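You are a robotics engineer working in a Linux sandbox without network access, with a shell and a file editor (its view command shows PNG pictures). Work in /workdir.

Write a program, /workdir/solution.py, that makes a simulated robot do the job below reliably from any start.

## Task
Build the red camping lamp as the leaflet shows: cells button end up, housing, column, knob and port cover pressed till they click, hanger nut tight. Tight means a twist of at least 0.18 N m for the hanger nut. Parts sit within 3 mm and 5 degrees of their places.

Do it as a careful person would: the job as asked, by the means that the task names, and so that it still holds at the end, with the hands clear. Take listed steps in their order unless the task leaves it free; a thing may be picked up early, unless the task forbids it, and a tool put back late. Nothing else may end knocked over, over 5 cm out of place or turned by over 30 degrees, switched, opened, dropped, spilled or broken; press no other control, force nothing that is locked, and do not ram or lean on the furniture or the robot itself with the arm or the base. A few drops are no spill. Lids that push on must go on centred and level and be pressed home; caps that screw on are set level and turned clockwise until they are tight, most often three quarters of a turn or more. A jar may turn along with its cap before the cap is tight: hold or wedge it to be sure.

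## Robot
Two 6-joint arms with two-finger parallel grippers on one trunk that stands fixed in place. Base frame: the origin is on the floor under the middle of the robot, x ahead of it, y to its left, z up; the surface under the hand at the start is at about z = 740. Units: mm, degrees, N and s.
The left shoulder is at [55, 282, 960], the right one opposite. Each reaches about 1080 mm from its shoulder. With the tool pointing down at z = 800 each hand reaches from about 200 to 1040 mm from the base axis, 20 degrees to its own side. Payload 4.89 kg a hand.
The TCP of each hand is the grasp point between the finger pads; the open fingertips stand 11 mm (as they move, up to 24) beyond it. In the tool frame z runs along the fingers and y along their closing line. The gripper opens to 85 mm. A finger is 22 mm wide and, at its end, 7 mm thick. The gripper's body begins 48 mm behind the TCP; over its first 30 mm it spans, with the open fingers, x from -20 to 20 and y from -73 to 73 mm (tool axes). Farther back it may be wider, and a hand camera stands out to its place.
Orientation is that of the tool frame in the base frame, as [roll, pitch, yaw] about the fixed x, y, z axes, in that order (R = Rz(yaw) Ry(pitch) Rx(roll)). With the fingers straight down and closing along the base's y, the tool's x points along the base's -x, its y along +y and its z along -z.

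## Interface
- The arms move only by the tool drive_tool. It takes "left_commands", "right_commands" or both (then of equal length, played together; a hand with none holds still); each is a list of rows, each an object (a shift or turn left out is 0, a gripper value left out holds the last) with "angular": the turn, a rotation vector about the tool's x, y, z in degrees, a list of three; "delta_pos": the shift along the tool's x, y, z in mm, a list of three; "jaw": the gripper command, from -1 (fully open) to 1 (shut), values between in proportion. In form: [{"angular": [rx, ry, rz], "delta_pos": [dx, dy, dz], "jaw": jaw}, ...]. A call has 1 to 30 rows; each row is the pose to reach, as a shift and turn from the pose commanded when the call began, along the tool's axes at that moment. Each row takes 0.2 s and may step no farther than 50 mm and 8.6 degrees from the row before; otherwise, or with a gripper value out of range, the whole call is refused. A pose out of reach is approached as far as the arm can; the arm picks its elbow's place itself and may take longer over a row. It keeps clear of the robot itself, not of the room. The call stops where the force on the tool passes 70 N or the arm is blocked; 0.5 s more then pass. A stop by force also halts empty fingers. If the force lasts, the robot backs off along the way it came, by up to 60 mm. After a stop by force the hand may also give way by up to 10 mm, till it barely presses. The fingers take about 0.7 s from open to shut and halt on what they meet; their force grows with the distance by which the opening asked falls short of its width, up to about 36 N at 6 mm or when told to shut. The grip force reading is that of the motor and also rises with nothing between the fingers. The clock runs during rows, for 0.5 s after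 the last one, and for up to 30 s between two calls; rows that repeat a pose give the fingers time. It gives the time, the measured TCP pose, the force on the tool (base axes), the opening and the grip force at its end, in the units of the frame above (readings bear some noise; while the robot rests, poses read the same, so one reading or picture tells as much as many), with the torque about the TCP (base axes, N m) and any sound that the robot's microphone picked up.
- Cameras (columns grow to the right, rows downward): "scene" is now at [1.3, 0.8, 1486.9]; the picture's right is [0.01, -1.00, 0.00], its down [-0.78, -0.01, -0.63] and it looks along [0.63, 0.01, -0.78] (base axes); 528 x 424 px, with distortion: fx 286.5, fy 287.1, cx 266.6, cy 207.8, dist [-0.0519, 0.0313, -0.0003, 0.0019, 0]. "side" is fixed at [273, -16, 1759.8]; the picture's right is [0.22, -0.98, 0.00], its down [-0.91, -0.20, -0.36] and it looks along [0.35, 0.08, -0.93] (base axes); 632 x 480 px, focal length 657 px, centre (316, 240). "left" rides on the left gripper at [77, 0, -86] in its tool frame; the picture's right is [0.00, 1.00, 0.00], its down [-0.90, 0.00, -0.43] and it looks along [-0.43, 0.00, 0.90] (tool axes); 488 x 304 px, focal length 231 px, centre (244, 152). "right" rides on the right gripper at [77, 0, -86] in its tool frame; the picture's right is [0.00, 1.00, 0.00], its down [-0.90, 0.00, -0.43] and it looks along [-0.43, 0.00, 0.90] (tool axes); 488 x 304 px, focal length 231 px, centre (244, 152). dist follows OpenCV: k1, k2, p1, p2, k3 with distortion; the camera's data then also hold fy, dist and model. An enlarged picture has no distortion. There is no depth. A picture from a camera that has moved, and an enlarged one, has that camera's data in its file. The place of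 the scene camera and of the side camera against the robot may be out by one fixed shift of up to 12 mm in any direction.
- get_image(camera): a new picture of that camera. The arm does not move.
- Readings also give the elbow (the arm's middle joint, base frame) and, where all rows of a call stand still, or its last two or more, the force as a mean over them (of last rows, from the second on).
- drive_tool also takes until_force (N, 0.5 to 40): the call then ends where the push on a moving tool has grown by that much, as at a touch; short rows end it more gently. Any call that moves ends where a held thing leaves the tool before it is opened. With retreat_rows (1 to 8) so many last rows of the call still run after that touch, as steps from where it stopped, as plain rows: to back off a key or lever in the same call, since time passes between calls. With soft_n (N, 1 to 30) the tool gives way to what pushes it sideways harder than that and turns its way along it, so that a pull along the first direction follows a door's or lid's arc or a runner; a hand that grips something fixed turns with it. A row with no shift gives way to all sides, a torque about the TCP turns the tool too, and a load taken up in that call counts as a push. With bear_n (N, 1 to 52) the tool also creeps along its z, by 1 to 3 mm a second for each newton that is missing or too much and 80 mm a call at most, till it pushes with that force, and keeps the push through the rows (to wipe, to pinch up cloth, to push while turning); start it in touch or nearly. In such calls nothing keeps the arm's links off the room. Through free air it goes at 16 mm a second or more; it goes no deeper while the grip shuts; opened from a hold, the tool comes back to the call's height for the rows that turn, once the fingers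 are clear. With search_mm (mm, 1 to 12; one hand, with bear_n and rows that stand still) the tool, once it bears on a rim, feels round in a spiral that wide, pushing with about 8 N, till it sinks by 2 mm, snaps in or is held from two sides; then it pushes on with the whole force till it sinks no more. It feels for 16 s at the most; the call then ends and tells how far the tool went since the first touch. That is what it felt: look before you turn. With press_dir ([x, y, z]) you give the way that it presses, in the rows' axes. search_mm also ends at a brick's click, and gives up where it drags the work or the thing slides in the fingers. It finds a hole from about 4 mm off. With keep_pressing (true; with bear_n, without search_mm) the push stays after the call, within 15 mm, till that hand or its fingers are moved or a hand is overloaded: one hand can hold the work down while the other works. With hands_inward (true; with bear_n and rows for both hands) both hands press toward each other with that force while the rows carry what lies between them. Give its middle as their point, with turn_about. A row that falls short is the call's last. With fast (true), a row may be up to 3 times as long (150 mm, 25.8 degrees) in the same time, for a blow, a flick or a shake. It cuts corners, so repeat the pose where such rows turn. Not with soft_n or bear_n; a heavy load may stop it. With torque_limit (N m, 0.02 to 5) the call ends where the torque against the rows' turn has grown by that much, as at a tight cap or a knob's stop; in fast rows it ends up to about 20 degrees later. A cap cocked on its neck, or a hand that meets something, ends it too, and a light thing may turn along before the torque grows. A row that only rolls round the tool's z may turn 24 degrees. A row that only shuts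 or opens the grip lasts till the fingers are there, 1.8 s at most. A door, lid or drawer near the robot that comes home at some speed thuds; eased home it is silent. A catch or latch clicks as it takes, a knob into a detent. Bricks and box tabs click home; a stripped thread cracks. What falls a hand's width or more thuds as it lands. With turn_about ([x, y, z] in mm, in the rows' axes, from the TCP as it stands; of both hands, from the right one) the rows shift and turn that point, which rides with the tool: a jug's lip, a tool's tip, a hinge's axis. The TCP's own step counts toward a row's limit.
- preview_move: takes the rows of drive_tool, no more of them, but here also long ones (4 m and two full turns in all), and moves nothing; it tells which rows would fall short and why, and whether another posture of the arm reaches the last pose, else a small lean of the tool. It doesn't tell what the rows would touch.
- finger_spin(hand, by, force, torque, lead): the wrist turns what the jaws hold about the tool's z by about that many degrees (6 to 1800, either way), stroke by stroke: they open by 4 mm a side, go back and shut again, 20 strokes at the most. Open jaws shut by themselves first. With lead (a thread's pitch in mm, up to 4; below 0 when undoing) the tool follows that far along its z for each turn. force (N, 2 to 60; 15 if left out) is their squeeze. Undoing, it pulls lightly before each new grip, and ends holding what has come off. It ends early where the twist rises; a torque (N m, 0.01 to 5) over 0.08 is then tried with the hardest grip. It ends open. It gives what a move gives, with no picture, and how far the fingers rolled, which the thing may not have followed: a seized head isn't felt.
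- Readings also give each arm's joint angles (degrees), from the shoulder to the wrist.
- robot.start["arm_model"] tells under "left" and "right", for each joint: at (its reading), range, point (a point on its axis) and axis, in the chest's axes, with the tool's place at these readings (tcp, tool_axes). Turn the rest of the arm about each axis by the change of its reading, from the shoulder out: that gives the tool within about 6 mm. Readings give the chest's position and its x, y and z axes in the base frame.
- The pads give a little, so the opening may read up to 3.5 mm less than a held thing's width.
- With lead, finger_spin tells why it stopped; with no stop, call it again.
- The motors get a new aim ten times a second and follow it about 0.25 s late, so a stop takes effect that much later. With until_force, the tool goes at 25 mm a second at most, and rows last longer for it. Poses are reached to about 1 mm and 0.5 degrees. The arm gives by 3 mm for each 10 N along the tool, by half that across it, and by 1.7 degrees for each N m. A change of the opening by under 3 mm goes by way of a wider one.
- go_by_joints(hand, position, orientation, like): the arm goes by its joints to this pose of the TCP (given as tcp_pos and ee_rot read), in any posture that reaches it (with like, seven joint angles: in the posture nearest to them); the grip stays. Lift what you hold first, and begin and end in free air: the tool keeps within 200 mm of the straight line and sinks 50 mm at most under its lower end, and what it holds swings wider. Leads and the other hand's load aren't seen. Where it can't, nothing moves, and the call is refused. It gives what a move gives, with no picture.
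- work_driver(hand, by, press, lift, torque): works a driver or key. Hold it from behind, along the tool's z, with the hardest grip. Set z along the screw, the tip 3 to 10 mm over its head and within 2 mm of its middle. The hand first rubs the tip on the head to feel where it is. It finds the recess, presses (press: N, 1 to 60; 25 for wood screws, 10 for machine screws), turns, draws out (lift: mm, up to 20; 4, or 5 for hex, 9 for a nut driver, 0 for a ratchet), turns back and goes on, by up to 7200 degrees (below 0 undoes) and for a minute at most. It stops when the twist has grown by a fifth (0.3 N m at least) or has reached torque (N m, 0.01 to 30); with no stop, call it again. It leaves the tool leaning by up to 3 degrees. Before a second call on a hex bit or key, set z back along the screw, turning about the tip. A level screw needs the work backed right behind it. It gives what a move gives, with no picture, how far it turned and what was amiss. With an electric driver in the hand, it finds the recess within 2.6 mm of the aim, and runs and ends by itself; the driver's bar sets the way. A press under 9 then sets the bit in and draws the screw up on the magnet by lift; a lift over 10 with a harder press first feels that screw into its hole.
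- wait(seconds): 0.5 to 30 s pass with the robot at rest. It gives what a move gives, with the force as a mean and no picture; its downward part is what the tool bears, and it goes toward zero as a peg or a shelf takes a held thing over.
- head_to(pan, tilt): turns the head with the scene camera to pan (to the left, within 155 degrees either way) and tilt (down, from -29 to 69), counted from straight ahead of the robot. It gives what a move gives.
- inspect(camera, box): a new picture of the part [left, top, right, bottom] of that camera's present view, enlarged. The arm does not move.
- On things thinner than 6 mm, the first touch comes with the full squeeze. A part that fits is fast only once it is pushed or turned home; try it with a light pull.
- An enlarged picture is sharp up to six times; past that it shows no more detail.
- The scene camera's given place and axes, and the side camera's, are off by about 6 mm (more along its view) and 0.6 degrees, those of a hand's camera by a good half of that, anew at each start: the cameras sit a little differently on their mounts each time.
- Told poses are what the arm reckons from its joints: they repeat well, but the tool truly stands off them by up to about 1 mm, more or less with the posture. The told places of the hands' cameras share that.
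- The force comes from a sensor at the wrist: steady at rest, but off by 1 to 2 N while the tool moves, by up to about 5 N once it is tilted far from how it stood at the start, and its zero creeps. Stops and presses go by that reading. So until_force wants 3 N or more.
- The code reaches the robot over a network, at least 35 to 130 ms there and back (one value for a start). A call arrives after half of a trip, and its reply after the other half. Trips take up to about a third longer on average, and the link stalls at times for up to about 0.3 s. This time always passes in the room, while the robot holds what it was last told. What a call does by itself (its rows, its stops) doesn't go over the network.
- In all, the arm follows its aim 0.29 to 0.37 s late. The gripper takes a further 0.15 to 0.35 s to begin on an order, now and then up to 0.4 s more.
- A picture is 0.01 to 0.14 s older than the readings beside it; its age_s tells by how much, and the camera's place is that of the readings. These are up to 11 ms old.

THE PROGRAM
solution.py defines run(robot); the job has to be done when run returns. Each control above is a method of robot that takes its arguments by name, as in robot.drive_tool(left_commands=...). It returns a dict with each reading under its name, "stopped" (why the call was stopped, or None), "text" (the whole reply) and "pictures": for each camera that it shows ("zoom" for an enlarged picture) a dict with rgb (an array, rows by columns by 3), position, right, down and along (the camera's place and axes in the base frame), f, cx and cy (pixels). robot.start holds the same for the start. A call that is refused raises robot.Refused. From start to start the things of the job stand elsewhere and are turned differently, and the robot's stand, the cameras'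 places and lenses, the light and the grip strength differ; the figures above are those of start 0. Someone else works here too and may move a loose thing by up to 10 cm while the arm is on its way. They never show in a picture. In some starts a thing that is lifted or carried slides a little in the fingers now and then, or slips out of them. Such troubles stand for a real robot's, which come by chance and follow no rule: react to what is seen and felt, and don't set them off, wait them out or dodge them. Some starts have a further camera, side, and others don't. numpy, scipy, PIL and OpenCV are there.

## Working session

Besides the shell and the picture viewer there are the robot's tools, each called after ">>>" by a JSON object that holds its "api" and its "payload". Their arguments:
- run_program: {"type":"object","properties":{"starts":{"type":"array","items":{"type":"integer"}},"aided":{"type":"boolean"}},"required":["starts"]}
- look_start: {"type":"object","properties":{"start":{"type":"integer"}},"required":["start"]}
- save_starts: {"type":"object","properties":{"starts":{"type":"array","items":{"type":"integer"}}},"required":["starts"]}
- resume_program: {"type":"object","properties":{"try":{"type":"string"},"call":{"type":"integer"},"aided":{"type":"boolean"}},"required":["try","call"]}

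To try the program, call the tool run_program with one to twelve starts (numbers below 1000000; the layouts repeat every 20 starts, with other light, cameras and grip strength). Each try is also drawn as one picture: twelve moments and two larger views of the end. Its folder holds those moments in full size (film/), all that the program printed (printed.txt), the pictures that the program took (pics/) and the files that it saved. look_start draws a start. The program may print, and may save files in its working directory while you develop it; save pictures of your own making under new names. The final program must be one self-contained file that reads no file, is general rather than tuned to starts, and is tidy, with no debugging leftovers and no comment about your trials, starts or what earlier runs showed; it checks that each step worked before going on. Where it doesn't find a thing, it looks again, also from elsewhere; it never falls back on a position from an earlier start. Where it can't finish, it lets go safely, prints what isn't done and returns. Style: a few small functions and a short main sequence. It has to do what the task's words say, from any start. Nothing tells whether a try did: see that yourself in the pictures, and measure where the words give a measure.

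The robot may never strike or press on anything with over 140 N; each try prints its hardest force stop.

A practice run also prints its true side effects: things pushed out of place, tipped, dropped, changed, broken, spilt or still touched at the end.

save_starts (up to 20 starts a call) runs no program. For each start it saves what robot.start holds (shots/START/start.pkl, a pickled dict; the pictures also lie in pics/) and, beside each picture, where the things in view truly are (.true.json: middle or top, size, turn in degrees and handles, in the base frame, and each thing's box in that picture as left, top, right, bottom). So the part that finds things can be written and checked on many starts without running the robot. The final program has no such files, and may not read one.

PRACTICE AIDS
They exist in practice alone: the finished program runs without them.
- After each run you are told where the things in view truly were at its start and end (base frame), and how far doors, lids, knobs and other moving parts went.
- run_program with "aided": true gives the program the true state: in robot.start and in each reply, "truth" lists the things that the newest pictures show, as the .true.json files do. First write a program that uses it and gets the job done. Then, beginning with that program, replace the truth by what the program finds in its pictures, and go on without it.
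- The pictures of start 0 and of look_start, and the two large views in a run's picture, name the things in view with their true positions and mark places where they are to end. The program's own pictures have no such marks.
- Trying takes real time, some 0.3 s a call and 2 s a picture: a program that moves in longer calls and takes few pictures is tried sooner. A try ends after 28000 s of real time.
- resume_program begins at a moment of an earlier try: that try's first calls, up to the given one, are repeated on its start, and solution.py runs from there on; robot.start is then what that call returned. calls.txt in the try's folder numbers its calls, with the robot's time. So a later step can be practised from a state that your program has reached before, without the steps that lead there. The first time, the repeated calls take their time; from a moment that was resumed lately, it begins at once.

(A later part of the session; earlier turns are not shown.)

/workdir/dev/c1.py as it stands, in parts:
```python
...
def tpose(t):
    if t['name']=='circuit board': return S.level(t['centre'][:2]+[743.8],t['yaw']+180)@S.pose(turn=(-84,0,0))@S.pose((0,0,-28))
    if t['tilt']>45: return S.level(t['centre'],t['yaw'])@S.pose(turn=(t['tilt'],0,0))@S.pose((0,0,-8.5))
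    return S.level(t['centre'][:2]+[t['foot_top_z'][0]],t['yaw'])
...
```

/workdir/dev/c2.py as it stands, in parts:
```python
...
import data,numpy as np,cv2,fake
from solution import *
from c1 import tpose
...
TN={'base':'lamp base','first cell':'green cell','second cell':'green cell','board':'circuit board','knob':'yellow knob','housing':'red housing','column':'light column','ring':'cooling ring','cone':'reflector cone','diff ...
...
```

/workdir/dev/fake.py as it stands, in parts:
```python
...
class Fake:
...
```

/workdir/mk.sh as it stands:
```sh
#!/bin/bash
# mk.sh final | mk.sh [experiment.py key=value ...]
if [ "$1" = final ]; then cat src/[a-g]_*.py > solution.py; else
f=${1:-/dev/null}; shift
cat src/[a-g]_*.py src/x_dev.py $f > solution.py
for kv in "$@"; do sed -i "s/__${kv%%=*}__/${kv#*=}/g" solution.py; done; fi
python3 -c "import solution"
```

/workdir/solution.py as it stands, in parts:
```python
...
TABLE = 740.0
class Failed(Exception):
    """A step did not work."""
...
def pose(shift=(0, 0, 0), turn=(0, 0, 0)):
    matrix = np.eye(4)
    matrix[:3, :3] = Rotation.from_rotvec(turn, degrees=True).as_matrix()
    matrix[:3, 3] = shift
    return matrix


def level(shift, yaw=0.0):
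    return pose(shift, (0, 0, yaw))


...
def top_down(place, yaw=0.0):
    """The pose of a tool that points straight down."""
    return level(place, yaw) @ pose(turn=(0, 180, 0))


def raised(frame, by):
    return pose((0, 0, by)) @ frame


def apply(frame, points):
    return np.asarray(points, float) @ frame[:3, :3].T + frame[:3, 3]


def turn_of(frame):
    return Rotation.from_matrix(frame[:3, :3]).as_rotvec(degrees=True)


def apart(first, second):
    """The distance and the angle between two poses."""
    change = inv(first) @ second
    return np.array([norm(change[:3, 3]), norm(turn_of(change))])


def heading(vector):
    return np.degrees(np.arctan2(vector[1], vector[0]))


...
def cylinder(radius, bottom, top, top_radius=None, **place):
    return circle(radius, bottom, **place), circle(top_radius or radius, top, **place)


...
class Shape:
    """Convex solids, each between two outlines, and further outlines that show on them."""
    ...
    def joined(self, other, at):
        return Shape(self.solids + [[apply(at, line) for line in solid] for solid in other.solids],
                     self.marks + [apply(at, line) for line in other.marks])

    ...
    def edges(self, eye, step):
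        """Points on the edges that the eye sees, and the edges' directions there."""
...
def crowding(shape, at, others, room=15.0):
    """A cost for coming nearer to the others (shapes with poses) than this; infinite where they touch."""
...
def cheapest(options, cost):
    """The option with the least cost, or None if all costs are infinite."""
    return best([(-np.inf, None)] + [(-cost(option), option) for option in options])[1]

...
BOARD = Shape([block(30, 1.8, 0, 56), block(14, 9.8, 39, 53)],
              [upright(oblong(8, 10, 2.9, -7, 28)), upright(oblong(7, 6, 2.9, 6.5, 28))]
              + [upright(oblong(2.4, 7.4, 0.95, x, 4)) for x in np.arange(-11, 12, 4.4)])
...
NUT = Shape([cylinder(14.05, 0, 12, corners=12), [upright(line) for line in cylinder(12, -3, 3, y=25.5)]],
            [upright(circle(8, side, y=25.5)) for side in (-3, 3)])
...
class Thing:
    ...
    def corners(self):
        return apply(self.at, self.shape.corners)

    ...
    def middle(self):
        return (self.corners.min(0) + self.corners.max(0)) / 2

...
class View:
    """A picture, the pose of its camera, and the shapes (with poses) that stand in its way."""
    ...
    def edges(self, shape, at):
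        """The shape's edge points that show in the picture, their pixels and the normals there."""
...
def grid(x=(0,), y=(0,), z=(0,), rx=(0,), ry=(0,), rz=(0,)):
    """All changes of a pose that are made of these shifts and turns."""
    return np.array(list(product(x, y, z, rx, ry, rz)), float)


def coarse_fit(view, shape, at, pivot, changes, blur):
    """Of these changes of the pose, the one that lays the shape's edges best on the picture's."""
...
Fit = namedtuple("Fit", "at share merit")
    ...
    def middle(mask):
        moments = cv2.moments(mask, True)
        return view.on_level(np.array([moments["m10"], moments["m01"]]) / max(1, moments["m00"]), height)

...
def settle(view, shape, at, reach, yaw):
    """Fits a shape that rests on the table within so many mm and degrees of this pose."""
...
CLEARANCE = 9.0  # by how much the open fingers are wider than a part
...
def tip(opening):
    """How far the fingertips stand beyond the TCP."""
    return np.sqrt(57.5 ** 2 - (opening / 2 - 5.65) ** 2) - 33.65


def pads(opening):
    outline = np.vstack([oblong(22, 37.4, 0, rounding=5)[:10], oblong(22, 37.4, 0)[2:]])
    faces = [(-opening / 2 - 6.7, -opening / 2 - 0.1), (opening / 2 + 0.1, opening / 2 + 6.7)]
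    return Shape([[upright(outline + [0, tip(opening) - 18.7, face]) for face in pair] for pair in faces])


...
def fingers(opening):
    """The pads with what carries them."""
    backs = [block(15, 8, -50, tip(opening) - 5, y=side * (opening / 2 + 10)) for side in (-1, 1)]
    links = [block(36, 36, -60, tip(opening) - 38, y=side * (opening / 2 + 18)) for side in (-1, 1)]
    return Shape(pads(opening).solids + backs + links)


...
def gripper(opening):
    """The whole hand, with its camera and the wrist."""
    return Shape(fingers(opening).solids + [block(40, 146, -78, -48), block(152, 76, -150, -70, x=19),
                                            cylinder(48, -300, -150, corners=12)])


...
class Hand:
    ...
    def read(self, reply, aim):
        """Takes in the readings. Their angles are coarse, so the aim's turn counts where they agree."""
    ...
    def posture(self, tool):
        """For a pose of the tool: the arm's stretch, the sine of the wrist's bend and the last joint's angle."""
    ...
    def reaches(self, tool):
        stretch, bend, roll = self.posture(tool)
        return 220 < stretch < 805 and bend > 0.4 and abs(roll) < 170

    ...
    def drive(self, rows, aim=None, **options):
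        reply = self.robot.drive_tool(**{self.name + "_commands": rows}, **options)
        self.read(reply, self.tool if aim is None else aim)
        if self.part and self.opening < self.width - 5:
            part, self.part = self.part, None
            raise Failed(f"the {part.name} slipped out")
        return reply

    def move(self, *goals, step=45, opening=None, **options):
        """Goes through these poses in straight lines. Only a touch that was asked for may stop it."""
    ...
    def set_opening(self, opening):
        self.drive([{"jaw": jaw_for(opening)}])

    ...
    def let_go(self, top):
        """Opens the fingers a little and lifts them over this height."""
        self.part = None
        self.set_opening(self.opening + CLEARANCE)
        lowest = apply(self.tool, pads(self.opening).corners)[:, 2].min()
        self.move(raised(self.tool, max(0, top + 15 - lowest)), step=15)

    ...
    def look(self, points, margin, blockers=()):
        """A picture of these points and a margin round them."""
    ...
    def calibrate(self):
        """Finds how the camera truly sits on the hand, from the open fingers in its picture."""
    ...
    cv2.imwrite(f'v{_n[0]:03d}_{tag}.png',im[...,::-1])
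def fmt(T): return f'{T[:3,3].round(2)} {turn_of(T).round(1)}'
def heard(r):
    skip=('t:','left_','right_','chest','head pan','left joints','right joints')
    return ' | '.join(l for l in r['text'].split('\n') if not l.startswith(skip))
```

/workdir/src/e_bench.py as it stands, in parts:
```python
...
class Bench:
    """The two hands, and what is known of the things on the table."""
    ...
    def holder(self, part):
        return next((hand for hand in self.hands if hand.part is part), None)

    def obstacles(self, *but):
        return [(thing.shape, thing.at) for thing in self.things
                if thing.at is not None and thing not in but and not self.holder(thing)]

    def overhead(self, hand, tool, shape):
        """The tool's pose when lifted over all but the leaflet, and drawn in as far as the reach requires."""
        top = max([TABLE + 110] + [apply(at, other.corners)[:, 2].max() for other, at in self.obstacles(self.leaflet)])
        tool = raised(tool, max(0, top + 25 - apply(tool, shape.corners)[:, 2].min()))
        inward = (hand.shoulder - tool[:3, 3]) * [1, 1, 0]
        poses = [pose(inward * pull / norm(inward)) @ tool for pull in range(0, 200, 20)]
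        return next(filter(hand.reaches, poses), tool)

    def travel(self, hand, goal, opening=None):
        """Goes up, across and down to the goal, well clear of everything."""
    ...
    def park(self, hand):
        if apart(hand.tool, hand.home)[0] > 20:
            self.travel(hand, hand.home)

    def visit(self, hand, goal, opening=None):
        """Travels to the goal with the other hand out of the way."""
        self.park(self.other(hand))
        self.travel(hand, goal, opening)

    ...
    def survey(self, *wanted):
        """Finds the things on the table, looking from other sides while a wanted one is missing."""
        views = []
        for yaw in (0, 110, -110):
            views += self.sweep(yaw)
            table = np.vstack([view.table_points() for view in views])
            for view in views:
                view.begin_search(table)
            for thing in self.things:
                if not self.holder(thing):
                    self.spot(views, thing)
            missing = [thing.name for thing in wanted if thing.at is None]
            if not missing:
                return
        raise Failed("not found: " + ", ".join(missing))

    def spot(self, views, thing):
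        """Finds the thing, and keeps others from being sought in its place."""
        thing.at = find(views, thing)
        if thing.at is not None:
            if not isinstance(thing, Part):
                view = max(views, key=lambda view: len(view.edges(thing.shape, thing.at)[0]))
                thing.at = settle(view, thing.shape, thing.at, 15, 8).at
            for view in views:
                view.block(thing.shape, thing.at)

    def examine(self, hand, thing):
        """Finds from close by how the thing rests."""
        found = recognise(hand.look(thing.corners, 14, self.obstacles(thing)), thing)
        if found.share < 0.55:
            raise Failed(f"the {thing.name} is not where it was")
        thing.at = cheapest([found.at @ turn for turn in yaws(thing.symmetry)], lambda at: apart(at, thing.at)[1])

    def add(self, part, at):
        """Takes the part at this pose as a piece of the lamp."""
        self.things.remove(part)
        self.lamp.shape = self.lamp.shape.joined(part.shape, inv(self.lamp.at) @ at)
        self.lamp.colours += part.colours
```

View /workdir/pics/a.png

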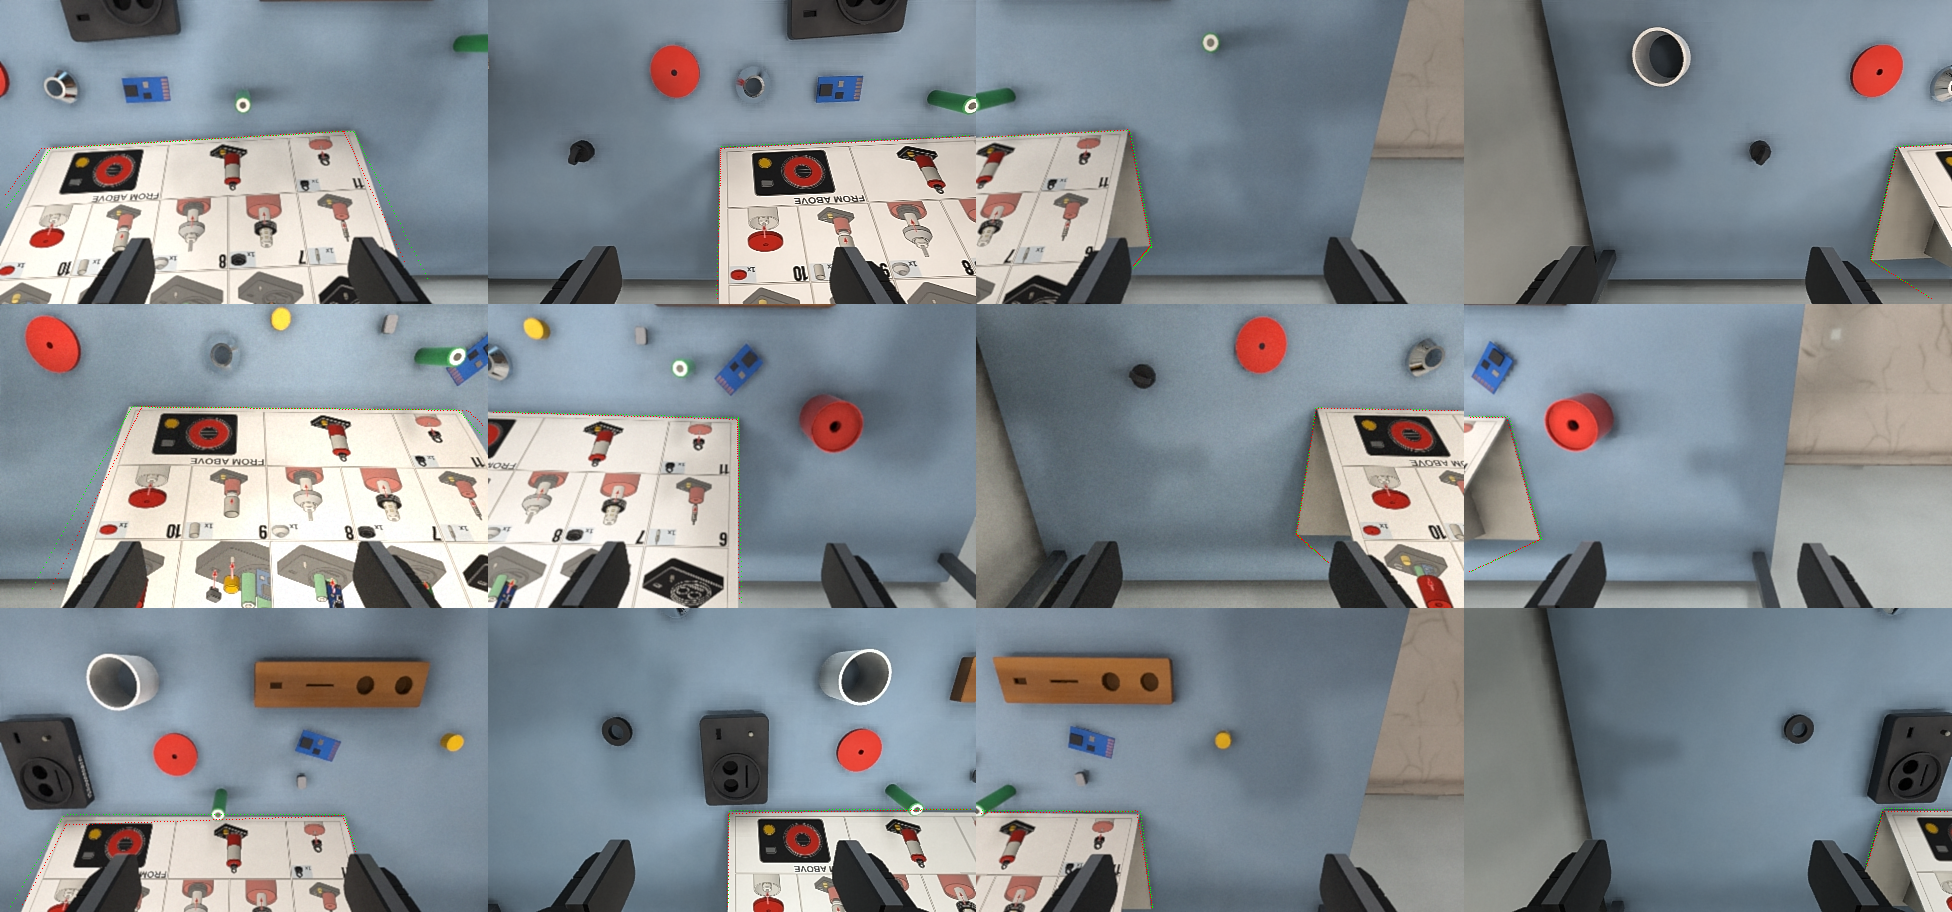

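```bash
cd /workdir && python3 - <<'E'
p='src/e_bench.py'; s=open(p).read()
a=s.index("            if not isinstance(thing, Part):"); b=s.index("            for view in views:\n                view.block")
s=s[:a]+s[b:]
s=s.replace("def spot(self, views, thing):","def spot(self, views, thing):")
open(p,'w').write(s)
E
cat > src/f_steps.py <<'E'
# ---------------------------------------------------------------- getting a part into a hand

Grasp = namedtuple("Grasp", "tool width")  # the tool's pose in the part's frame, and the width between the pads


def grasp_at(part, tips):
    """The grasp with the fingertips at this pose in the part's frame."""
    points = apply(inv(tips), part.shape.points)
    width = 2 * np.abs(points[(np.abs(points[:, 0]) < 11) & (points[:, 2] < 0), 1]).max()
    return Grasp(tips @ pose((0, 0, -tip(width))), width)


def mounting_grasps(part):
    """From the part's upper end. The board is held off its middle, so that the fingers pass the cells."""
    tips = top_down((0, -3, part.grip), 90) if part.shape is BOARD else top_down((0, 0, part.grip))
    return [grasp_at(part, turn @ tips) for turn in part.turns]


def passing_grasps(part):
    """From above, on the lower end of a part that lies or is overturned."""
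    hilt = part.grip - 3.5 if part.grip >= 8 else 7
    if part.at[2, 2] < -0.7:
        return [grasp_at(part, turn @ pose((0, 0, min(hilt, 15)))) for turn in yaws(min(part.symmetry, 90))]
    x, y, z = apply(part.at, (0, 0, min(hilt - 11, part.shape.size / 2)))
    place = x, y, max(TABLE + 1.2, z - 12)
    return [grasp_at(part, inv(part.at) @ top_down(place, heading(part.at[:, 2]) + yaw)) for yaw in (0, 180)]


def shifting_grasps(part):
    """Round the part's middle, leaning if need be."""
    standing = part.at[2, 2] > 0.7
    height = part.at[2, 3] + part.grip if standing else part.middle[2] - 12
    place = level((*part.middle[:2], max(TABLE + 3.5, height)), heading(part.at[:, 0 if abs(part.at[2, 2]) > 0.7 else 2]))
    step = 15 if standing and len(part.turns) > 2 else 90
    grasps = [grasp_at(part, inv(part.at) @ place @ turn @ pose(turn=(0, 180 + lean, 0)))
              for turn in yaws(step) for lean in (0, -20, 20, -35, 35)]
    return [grasp for grasp in grasps if grasp.width < 70]


def hover(part, grasp):
    """The tool's pose over the part, from where it looks at it."""
    tool = part.at @ grasp.tool
    return raised(tool, max(part.corners[:, 2].max() + 35, TABLE + 90) + tip(grasp.width) - tool[2, 3])


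def grasp_cost(bench, hand, part, grasp):
    tool = part.at @ grasp.tool
    if not (hand.reaches(tool) and hand.reaches(hover(part, grasp))):
        return np.inf
    return (hand.effort(tool) + 10 * (1 + tool[2, 2]) - tool[1, 3] * hand.side / 300
            + crowding(gripper(round(grasp.width + CLEARANCE)), tool, bench.obstacles(part)))


def seat_cost(bench, hand, part, hold, seat):
    """The cost of bringing the part, held like this, to its seat at this turn."""
    tool = lowest_pose(bench, bench.lamp.at @ seat @ inv(hold))
    if not (hand.reaches(tool) and hand.reaches(raised(tool, part.entry + 25))):
        return np.inf
    effort = hand.posture(tool)[2] / 30 if part.shape is NUT else hand.effort(tool)
    return effort + crowding(gripper(round(np.ptp(part.shape.corners[:, 1]) + CLEARANCE)), tool, bench.obstacles(part))


def seats(part):
    return [pose(part.seat) @ turn for turn in part.turns]


def lowest_pose(bench, tool):
    """The tool's pose, or as near to it as the lamp's top lets the palm come."""
    return raised(tool, max(0, bench.lamp.corners[:, 2].max() - 44 - tool[2, 3]))


def can_mount(bench, hand, part):
    hold = inv(mounting_grasps(part)[0].tool)
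    return any(seat_cost(bench, hand, part, hold, seat) < np.inf for seat in seats(part))


def plan_pick(bench, part):
    """A hand, its grasp, and what it has to do with the part before that can be mounted."""
    mounters = [hand for hand in bench.hands if can_mount(bench, hand, part)]
    if not mounters:
        raise Failed(f"no hand can bring the {part.name} to the lamp")
    direct = ((mounters, mounting_grasps, None) if part.at[2, 2] > 0.7 else
              ([bench.other(hand) for hand in mounters], passing_grasps, hand_over))
    for hands, grasps, sequel in (direct, (bench.hands, shifting_grasps, set_down)):
        choice = cheapest(product(hands, grasps(part)), lambda choice: grasp_cost(bench, choice[0], part, choice[1]))
        if choice:
            return *choice, sequel
    raise Failed(f"no hand can get at the {part.name}")


def pick(bench, part):
    """Lifts the part. Gives the hand and what it has to do next."""
    for _ in range(3):
        hand, grasp, sequel = plan_pick(bench, part)
        expected = part.at
        bench.visit(hand, hover(part, grasp), grasp.width + CLEARANCE)
        bench.examine(hand, part)
        if (apart(expected, part.at) < (8, 12)).all() and grasp_cost(bench, hand, part, grasp) < np.inf:
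            break
    else:
        raise Failed(f"the {part.name} looks different each time")
    tool = part.at @ grasp.tool
    hand.move(raised(tool, part.corners[:, 2].max() + 6 + tip(grasp.width) - tool[2, 3]))
    hand.feel(tool)
    if hand.tool[2, 3] > tool[2, 3] + 2:
        raise Failed(f"the fingers met something over the {part.name}")
    hand.take(part, part.at, grasp.width)
    hand.move(raised(hand.tool, 25), step=10)
    return hand, sequel


def check_hold(hand):
    """Measures how the part sits in the fingers."""
    shape = hand.part.shape
    view = hand.look(apply(hand.held, shape.corners), 8)
    pivot = hand.tool @ pose((0, 0, tip(hand.opening) - 5))
    change = coarse_fit(view, shape, hand.held, pivot, grid(x=range(-5, 6), z=range(-4, 11), ry=range(-12, 13, 2)), 0.6)
    kept = fit(view, shape, hand.held, pivot, (0.4, 0.3, 0.5, 0.3, 0.5, 0.5))
    slid = fit(view, shape, hand.held, pivot, (3, 0.3, 3, 0.5, 4, 2), change)
    found = kept if kept.share > slid.share - 0.08 else slid
    if found.share < 0.45:
        raise Failed(f"the {hand.part.name} doesn't show in the hand")
    hand.hold = inv(hand.tool) @ found.at


def set_down(bench, hand):
    """Puts the part down, as it rested before, at a free place that both hands reach."""
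    part, room = hand.part, Shape([cylinder(30, 0, 120, corners=12)])
    places = [pose((x, y, TABLE)) for x in range(420, 700, 20) for y in range(-200, 201, 20)]
    place = cheapest(places, lambda place: crowding(room, place, bench.obstacles(), 70) + max(
        other.effort(place @ top_down((0, 0, 150))) for other in bench.hands) / 10)
    if place is None:
        raise Failed(f"there is no room to put the {part.name} down")
    rest = pose((*-part.middle[:2], -TABLE)) @ part.at
    at = cheapest([place @ turn @ rest for turn in yaws(30)], lambda at: hand.effort(at @ inv(hand.hold)) + crowding(
        hand.bulk, at @ inv(hand.hold), bench.obstacles()))
    bench.visit(hand, raised(at @ inv(hand.hold), 20))
    check_hold(hand)
    hand.move(raised(at @ inv(hand.hold), 6))
    hand.feel(raised(hand.tool, -18))
    part.at = hand.held
    hand.let_go(part.corners[:, 2].max())


def meeting(giver, taker, grasp):
    """The giver's pose in free air in which both hands are at ease for the taker's grasp."""
    def cost(tool):
        other = tool @ giver.hold @ grasp.tool
        bend = min(giver.posture(tool)[1], taker.posture(other)[1])
        return giver.effort(tool) + taker.effort(other) + 20 * other[2, 2] - 5 * bend

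    lean = np.degrees(np.arccos((giver.hold @ grasp.tool)[2, 2].clip(-1, 1))) / 2
    return cheapest([level((520, 0, 1050), yaw) @ pose(turn=(-lean * giver.side, 0, 0)) @ top_down((0, 0, 25), roll)
                     for yaw in range(-45, 46, 15) for roll in range(0, 360, 15)], cost)


def hand_over(bench, giver):
    """Passes the part to the other hand, which takes it from its upper end."""
    part, taker = giver.part, bench.other(giver)
    grasp = cheapest(mounting_grasps(part), lambda grasp: crowding(
        gripper(round(grasp.width + CLEARANCE)), giver.hold @ grasp.tool, [(gripper(round(giver.opening)), np.eye(4))]))
    offer = grasp and meeting(giver, taker, grasp)
    if offer is None:
        raise Failed(f"the {part.name} can't be passed on")
    bench.visit(giver, offer)
    check_hold(giver)
    bench.travel(taker, giver.held @ grasp.tool @ pose((0, 0, -45)), grasp.width + CLEARANCE + 3)
    shape = part.shape.joined(pads(giver.opening), inv(giver.hold))
    view = taker.look(apply(giver.held, part.shape.corners), 15, [(fingers(round(giver.opening)), giver.tool)])
    pivot = pose(apply(giver.held, part.shape.corners.mean(0)))
    change = coarse_fit(view, shape, giver.held, pivot, grid(*[range(-3, 4)] * 3), 0.6)
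    found = fit(view, shape, giver.held, pivot, (1.2, 1.2, 1.2, 0.4, 0.4, 0.4), change)
    if found.share < 0.4:
        raise Failed(f"the {taker.name} hand doesn't see the {part.name}")
    taker.move(found.at @ grasp.tool @ pose((0, 0, -22)))
    taker.feel(found.at @ grasp.tool)
    taker.take(part, found.at, grasp.width)
    giver.part = None
    giver.set_opening(giver.opening + CLEARANCE + 5)
    giver.move(giver.tool @ pose((0, 0, -70)), step=20)
    bench.park(giver)


def fetch(bench, part):
    """Gets the part into a hand that can mount it."""
    for _ in range(3):
        hand, sequel = pick(bench, part)
        if sequel:
            sequel(bench, hand)
        if bench.holder(part):
            return
    raise Failed(f"the {part.name} can't be gripped for mounting")


# ---------------------------------------------------------------- mounting

def check_lamp(bench, hand, reach):
    """Measures where the lamp stands, within so many mm of where it stood."""
    lamp = bench.lamp
    view = hand.look(lamp.corners, 5, bench.obstacles(lamp) + [(hand.part.shape, hand.held)])
    found = settle(view, lamp.shape, lamp.at, reach, reach / 2)
    found = fit(view, lamp.shape, found.at, pose(found.at[:3, 3]), (2, 2, 1, 0, 0, 2), reaches=(0.8, 0.5, 0.3))
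    if found.share < 0.5:
        raise Failed("the lamp is not where it was")
    lamp.at = found.at


def line_up(bench, hand):
    """Brings the part just over its place on the lamp. Gives the tool's pose for the part in its seat."""
    part = hand.part
    seat = cheapest(seats(part), lambda seat: seat_cost(bench, hand, part, hand.hold, seat))
    if seat is None:
        raise Failed(f"the {hand.name} hand can't bring the {part.name} to the lamp")

    def over(height):
        return raised(bench.lamp.at @ seat @ inv(hand.hold), height)

    high = bench.overhead(hand, over(part.entry + 25), hand.bulk)
    if apart(high, over(part.entry + 25))[0] > 20:
        bench.visit(hand, high)
        check_lamp(bench, hand, 8)
        hand.move(over(part.entry + 25))
    else:
        bench.visit(hand, over(part.entry + 25))
    check_hold(hand)
    check_lamp(bench, hand, 5)
    hand.move(over(part.entry + 10), step=20)
    for height in (6, 3):
        goal = over(part.entry + height)
        if norm((goal - hand.tool)[:2, 3]) < 0.45:
            goal[:2, 3] = hand.tool[:2, 3]
        hand.move(goal)
    return over(0)


def insert(bench, hand, search):
    """Lowers the part into its seat and presses it home."""
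    part, seated = hand.part, line_up(bench, hand)
    lowest = lowest_pose(bench, raised(seated, -8))
    hand.feel(raised(hand.tool, lowest[2, 3] - hand.tool[2, 3]))
    clicked = "snap" in hand.reply["text"]
    if lowest[2, 3] < seated[2, 3]:
        caught = hand.tool[2, 3] - seated[2, 3] > 0.6 * part.entry
        options = {"search_mm": 4} if search and caught else {}
        for force in (10, 20, 30):
            clicked |= "snap" in hand.drive([{}] * 6, bear_n=force, **options)["text"]
            if clicked or not part.clicks or hand.tool[2, 3] - seated[2, 3] > 3:
                break
    short = hand.tool[2, 3] - max(seated[2, 3], lowest[2, 3])
    if part.clicks and not clicked or not part.clicks and short > 3:
        raise Failed(f"the {part.name} didn't go home")


def twist(hand, angle, **options):
    """Turns the tool clockwise about its z, for positive angles."""
    rows = [{"angular": [0, 0, turned]} for turned in np.linspace(0, angle, int(abs(angle) / 23) + 2)[1:]]
    hand.drive(rows + rows[-1:], **options)


def tighten(hand):
    """Screws the nut down, stroke by stroke, till it takes well over the twist that counts as tight."""
    nut, start, width = hand.part, hand.tool[2, 3], hand.width
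    for _ in range(24):
        torque, room = abs(hand.reply[hand.name + "_moment"][2]), 165 - hand.posture(hand.tool)[2]
        if torque > 0.3:
            break
        if room < 20:
            at, hand.part = hand.held, None
            height = hand.tool[2, 3]
            hand.set_opening(width + CLEARANCE)
            hand.move(raised(hand.tool, height - hand.tool[2, 3]))
            twist(hand, -330)
            hand.take(nut, at, width)
        elif torque > 0.12:
            twist(hand, 10, bear_n=30)
        else:
            twist(hand, room, bear_n=22, torque_limit=0.1)
    else:
        raise Failed("the nut doesn't get tight")


def mount(bench, hand, search):
    part = hand.part
    insert(bench, hand, search)
    if part.shape is NUT:
        tighten(hand)
    at = cheapest([bench.lamp.at @ seat for seat in seats(part)], lambda at: apart(at, hand.held)[1])
    hand.let_go(max(bench.lamp.corners[:, 2].max(), apply(at, part.shape.corners)[:, 2].max()))
    part.at = at
    if part.shape is not NUT:
        view = hand.look(part.corners, 8, bench.obstacles(part))
        found = fit(view, part.shape, at, at, (1, 1, 1, 1, 1, 1))
        if found.share < 0.4 or (apart(at, found.at) > (3, 5)).any():
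            raise Failed(f"the {part.name} doesn't show in its seat")
    bench.add(part, at)

E
cat > src/g_main.py <<'E'
# ---------------------------------------------------------------- the job

def find_lamp(bench, *wanted):
    """Surveys the table and takes a close look at the lamp."""
    bench.survey(bench.leaflet, bench.lamp, *wanted)
    poses = [(hand, top_down((*bench.lamp.middle[:2], bench.lamp.corners[:, 2].max() + 100), yaw))
             for hand in bench.hands if not hand.part for yaw in (0, 45, -45)]
    choice = cheapest(poses, lambda choice: choice[0].effort(choice[1]) - choice[1][1, 3] * choice[0].side / 300
                      + crowding(gripper(85), choice[1], bench.obstacles()))
    if choice:
        bench.visit(*choice, 85)
        bench.examine(choice[0], bench.lamp)


def build_in(bench, part):
    """Fetches and mounts the part; after a mishap it looks at everything anew and tries again."""
    for attempt in range(5):
        try:
            if attempt or part.at is None:
                find_lamp(bench, part)
            if not bench.holder(part):
                fetch(bench, part)
            return mount(bench, bench.holder(part), search=attempt > 0)
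        except Failed as mishap:
            print(f"{part.name}: {mishap}")
    raise Failed(f"the {part.name} is not mounted")


def run(robot):
    bench = Bench(robot)
    try:
        for hand in bench.hands:
            bench.travel(hand, hand.home, 85)
            hand.calibrate()
        for part in bench.parts:
            build_in(bench, part)
        print("The lamp is built.")
    except Failed as mishap:
        print(f"Stopped: {mishap}. Not mounted:", ", ".join(part.name for part in bench.parts if part in bench.things))
    for hand in bench.hands:
        bench.park(hand)
E
cat > src/x_dev.py <<'E'


# ---- development helpers
import sys as _sys
np.set_printoptions(suppress=True,linewidth=200)
_n=[0]; _t=[0]; _drawn=set(); _DRAW=True
def draw(view, tag, *items):
    if not _DRAW: return
    im=np.ascontiguousarray(((view.rgb/255)**.8*255).astype(np.uint8))
    for shape,at in items:
        for u in view.edges(shape,at)[1]:
            x,y=np.round(u).astype(int); im[y,x]=(0,255,0)
    _n[0]+=1
    cv2.imwrite(f'v{_n[0]:03d}_{tag}.jpg',im[...,::-1])
def fmt(T): return f'{T[:3,3].round(2)} {turn_of(T).round(1)}'
def heard(r):
    skip=('t:','left_','right_','chest','head pan','left joints','right joints')
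    return ' | '.join(l for l in r['text'].split('\n') if not l.startswith(skip))
_log=open('log.txt','w') if __name__!='solution' else _sys.stdout
def log(*a): print(f'{_t[0]:6.1f}',*a,file=_log,flush=True)
_print=print
def print(*a,**k):
    if 'file' not in k and _log is not _sys.stdout: _print(f'{_t[0]:6.1f} >>>',*a,file=_log,flush=True)
    _print(*a,**k)
_fit=fit
def fit(view,shape,at,*a,**k):
    r=_fit(view,shape,at,*a,**k); who=_sys._getframe(1).f_code.co_name
    if who!='settle':
        log('   fit',who,'change',(r.at-at)[:3,3].round(2),turn_of(r.at@inv(at)).round(1),'share',round(r.share,2),r.merit); draw(view,who,(shape,r.at))
    return r
_rec=recognise
def recognise(view,thing):
    r=_rec(view,thing); log('   recognise',thing.name,fmt(r.at),'off',(r.at-thing.at)[:3,3].round(1),round(r.share,2),r.merit); draw(view,'rec_'+thing.name.split()[-1],(thing.shape,r.at)); return r
_drive=Hand.drive
def _d(self,rows,aim=None,**o):
    try: return _drive(self,rows,aim,**o)
    finally:
        r=self.reply; _t[0]=r['t']; h=heard(r); who=_sys._getframe(1).f_code.co_name
        err=None if aim is None else (self.tool-aim)[:3,3]
        if o or h or who!='move' or norm(err)>1.5:
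            log('     ',self.name[0],who,o,self.tool[:3,3].round(1),'' if err is None else f'err {err.round(1)}','roll',round(self.posture(self.tool)[2]),'F',self.force,'Mz',r[self.name+'_moment'][2],'w',self.opening,h[:230])
Hand.drive=_d
_plan=plan_pick
def plan_pick(b,p):
    h,g,s=_plan(b,p); T=p.at@g.tool
    log('  plan',p.name,h.name,s and s.__name__,'w',round(g.width,1),'lean',round(np.degrees(np.arccos(np.clip(-T[2,2],-1,1)))),'cost',round(grasp_cost(b,h,p,g),1),'at',p.middle.round()); return h,g,s
_lu=line_up
def line_up(b,h):
    r=_lu(b,h); log('  lined up',h.part.name,'seat z',r[2,3].round(1),'err',(h.tool-r)[:2,3].round(2),'hold',fmt(h.hold),'lamp',fmt(b.lamp.at)); return r
_sv=Bench.survey
def _s(self,*w):
    try: _sv(self,*w)
    finally: log('  survey',' '.join(f"{t.name.split()[-1][:5]}{'None' if t.at is None else t.middle[:2].round().astype(int)}"+('' if t.at is None or t.at[2,2]>.7 else '!') for t in self.things))
Bench.survey=_s
E
./mk.sh
cat > dev/t_fake.py <<'E'
import sys,time,io; sys.path[:0]=['/workdir','/workdir/dev']
import solution as S, fake, numpy as np, data
from c1 import tpose
from c2 import TN
sets=data.sets(); S._DRAW=False
S.fit=lambda v,s,at,*a,**k:S.Fit(at,1.,100); S.coarse_fit=lambda *a:np.zeros(6); S.recognise=lambda v,t:S.Fit(t.at,1.,100); S.Hand.calibrate=lambda h:None
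S.tighten=lambda h:None
S.View.table_points=lambda v:np.zeros((1,3)); S.View.begin_search=lambda v,t:None
def take(self,part,at,width):
    self.reply[self.name+'_opening']=self.robot.r[self.name+'_opening']=self.opening=width; self.part,self.hold,self.width=part,S.inv(self.tool)@at,width
S.Hand.take=take
def feel(self,goal): self.move(S.raised(goal,8) if sys._getframe(1).f_code.co_name=='insert' and self.part.shape not in(S.RING,S.CONE) else S.raised(goal,12) if sys._getframe(1).f_code.co_name=='set_down' else goal); self.reply['text']='snap'
S.Hand.feel=feel
for s in map(int,sys.argv[1:]):
    def spot(self,views,th):
        if th.at is None:
            t=[t for t in sets[s]['truth'] if t['name']==TN.get(th.name,th.name)][th.name=='second cell']; th.at=tpose(t)
            if t['tilt']>45 and th.name=='port cover': th.at[2,3]+=S.TABLE-th.corners[:,2].min()
    S.Bench.spot=spot
    S._log=io.StringIO(); r=fake.Fake(s%20); t0=time.time(); print('==',s)
    S.run(r); L=S._log.getvalue().split('\n')
    open(f'/tmp/fake{s}.txt','w').write('\n'.join(L))
    print('\n'.join(l for l in L if ' plan ' in l and ('None' not in l and 'board' not in l or float(l.split('cost')[1].split()[0])>3)))
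    print('calls',r.n,'t',round(r.r['t']),'cpu',round(time.time()-t0))
E
python3 dev/t_fake.py 20
```

```text
== 20
The lamp is built.
 268.8   plan nut right set_down w 28.1 lean 20 cost 0.8 at [ 855. -185.  759.]
calls 194 t 319 cpu 4
```

```bash
cd /workdir && (python3 dev/t_fake.py $(seq 21 29) > /tmp/o1 2>&1 & python3 dev/t_fake.py $(seq 30 39) > /tmp/o2 2>&1; wait; cat /tmp/o1 /tmp/o2 | grep -v "^calls" | cut -c1-150)
```

```text
== 21
The lamp is built.

== 22
The lamp is built.
 112.8   plan port cover right set_down w 18.0 lean 20 cost 0.7 at [ 644. -168.  748.]
== 23
The lamp is built.

== 24
The lamp is built.

== 25
The lamp is built.
  72.1   plan board left hand_over w 30.0 lean 0 cost 9.7 at [762.  -5. 746.]
== 26
The lamp is built.

== 27
The lamp is built.

== 28
The lamp is built.

== 29
The lamp is built.

== 30
The lamp is built.

== 31
The lamp is built.

== 32
The lamp is built.

== 33
The lamp is built.
 138.8   plan port cover left hand_over w 11.8 lean 0 cost 0.4 at [620. 162. 746.]
== 34
The lamp is built.
  72.1   plan board left hand_over w 30.0 lean 0 cost 4.2 at [856. 137. 746.]
 106.8   plan port cover right hand_over w 4.4 lean 0 cost 0.3 at [ 659. -118.  748.]
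== 35
The lamp is built.

== 36
The lamp is built.
 122.3   plan port cover left set_down w 12.0 lean 20 cost 1.2 at [893.  30. 748.]
 223.2   plan ring right set_down w 36.0 lean 20 cost 0.5 at [926. -42. 746.]
== 37
The lamp is built.

== 38
The lamp is built.
  53.1   plan second cell left set_down w 18.3 lean 0 cost -0.2 at [853. 100. 772.]
 181.0   plan housing left set_down w 57.9 lean 0 cost -1.2 at [538. 386. 772.]
== 39
The lamp is built.
```

>>> {"api": "run_program", "payload": {"starts": [41]}}

```text
start 41: the program ran to its end; ended at 762 s after 454 calls; force stops 0; side effects: ln hood is still touched; ln nut is still touched; picture: runs/017_start41/film.png
truly, at the start (base frame, mm): lamp base middle [683.0, -24.0, 758.0], turned -93.0 degrees; green cell middle [544.0, 342.0, 773.0], turned 150.0 degrees; green cell middle [711.0, 115.0, 773.0], turned -160.0 degrees; circuit board middle [802.0, 13.0, 744.0], turned -145.0 degrees; cooling ring middle [911.0, -302.0, 746.0], turned 98.0 degrees; reflector cone middle [633.0, -189.0, 749.0], turned -118.0 degrees; white diffuser middle [677.0, -446.0, 777.0], turned 151.0 degrees; red hood middle [574.0, -71.0, 746.0], turned 57.0 degrees; red housing middle [759.0, 389.0, 772.0], turned -128.0 degrees; yellow knob middle [794.0, 96.0, 748.0], turned -123.0 degrees; port cover middle [794.0, 180.0, 748.0], turned 153.0 degrees; light column middle [551.0, -159.0, 799.0], turned -87.0 degrees; hanger nut middle [722.0, -194.0, 759.0], turned 97.0 degrees; cell stand middle [655.0, 195.0, 751.0], turned -90.0 degrees; column stand middle [551.0, -159.0, 748.0], turned -87.0 degrees; leaflet middle [961.0, -28.0, 873.0], turned -91.0 degrees
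truly, at the end (base frame, mm): lamp base middle [408.0, -469.0, 821.0], turned -73.0 degrees; green cell middle [414.0, -462.0, 842.0], turned 61.0 degrees; green cell middle [407.0, -438.0, 842.0], turned -144.0 degrees; circuit board middle [389.0, -456.0, 841.0], turned 107.0 degrees; cooling ring middle [404.0, -452.0, 895.0], turned 62.0 degrees; reflector cone middle [405.0, -453.0, 911.0], turned -70.0 degrees; white diffuser middle [405.0, -453.0, 926.0], turned -147.0 degrees; red hood middle [406.0, -454.0, 970.0], turned 120.0 degrees; red housing middle [404.0, -452.0, 862.0], turned -127.0 degrees; yellow knob middle [401.0, -513.0, 837.0], turned -32.0 degrees; port cover middle [439.0, -502.0, 830.0], turned 106.0 degrees; light column middle [405.0, -453.0, 933.0], turned -55.0 degrees; hanger nut middle [406.0, -453.0, 1000.0], turned 136.0 degrees; column stand middle [551.0, -159.0, 748.0], turned -87.0 degrees; cell stand middle [655.0, 195.0, 751.0], turned -90.0 degrees
nut: the nut doesn't get tight
nut: not found: base
nut: not found: base
nut: not found: base
nut: not found: base
Stopped: the nut is not mounted. Not mounted: nut
```

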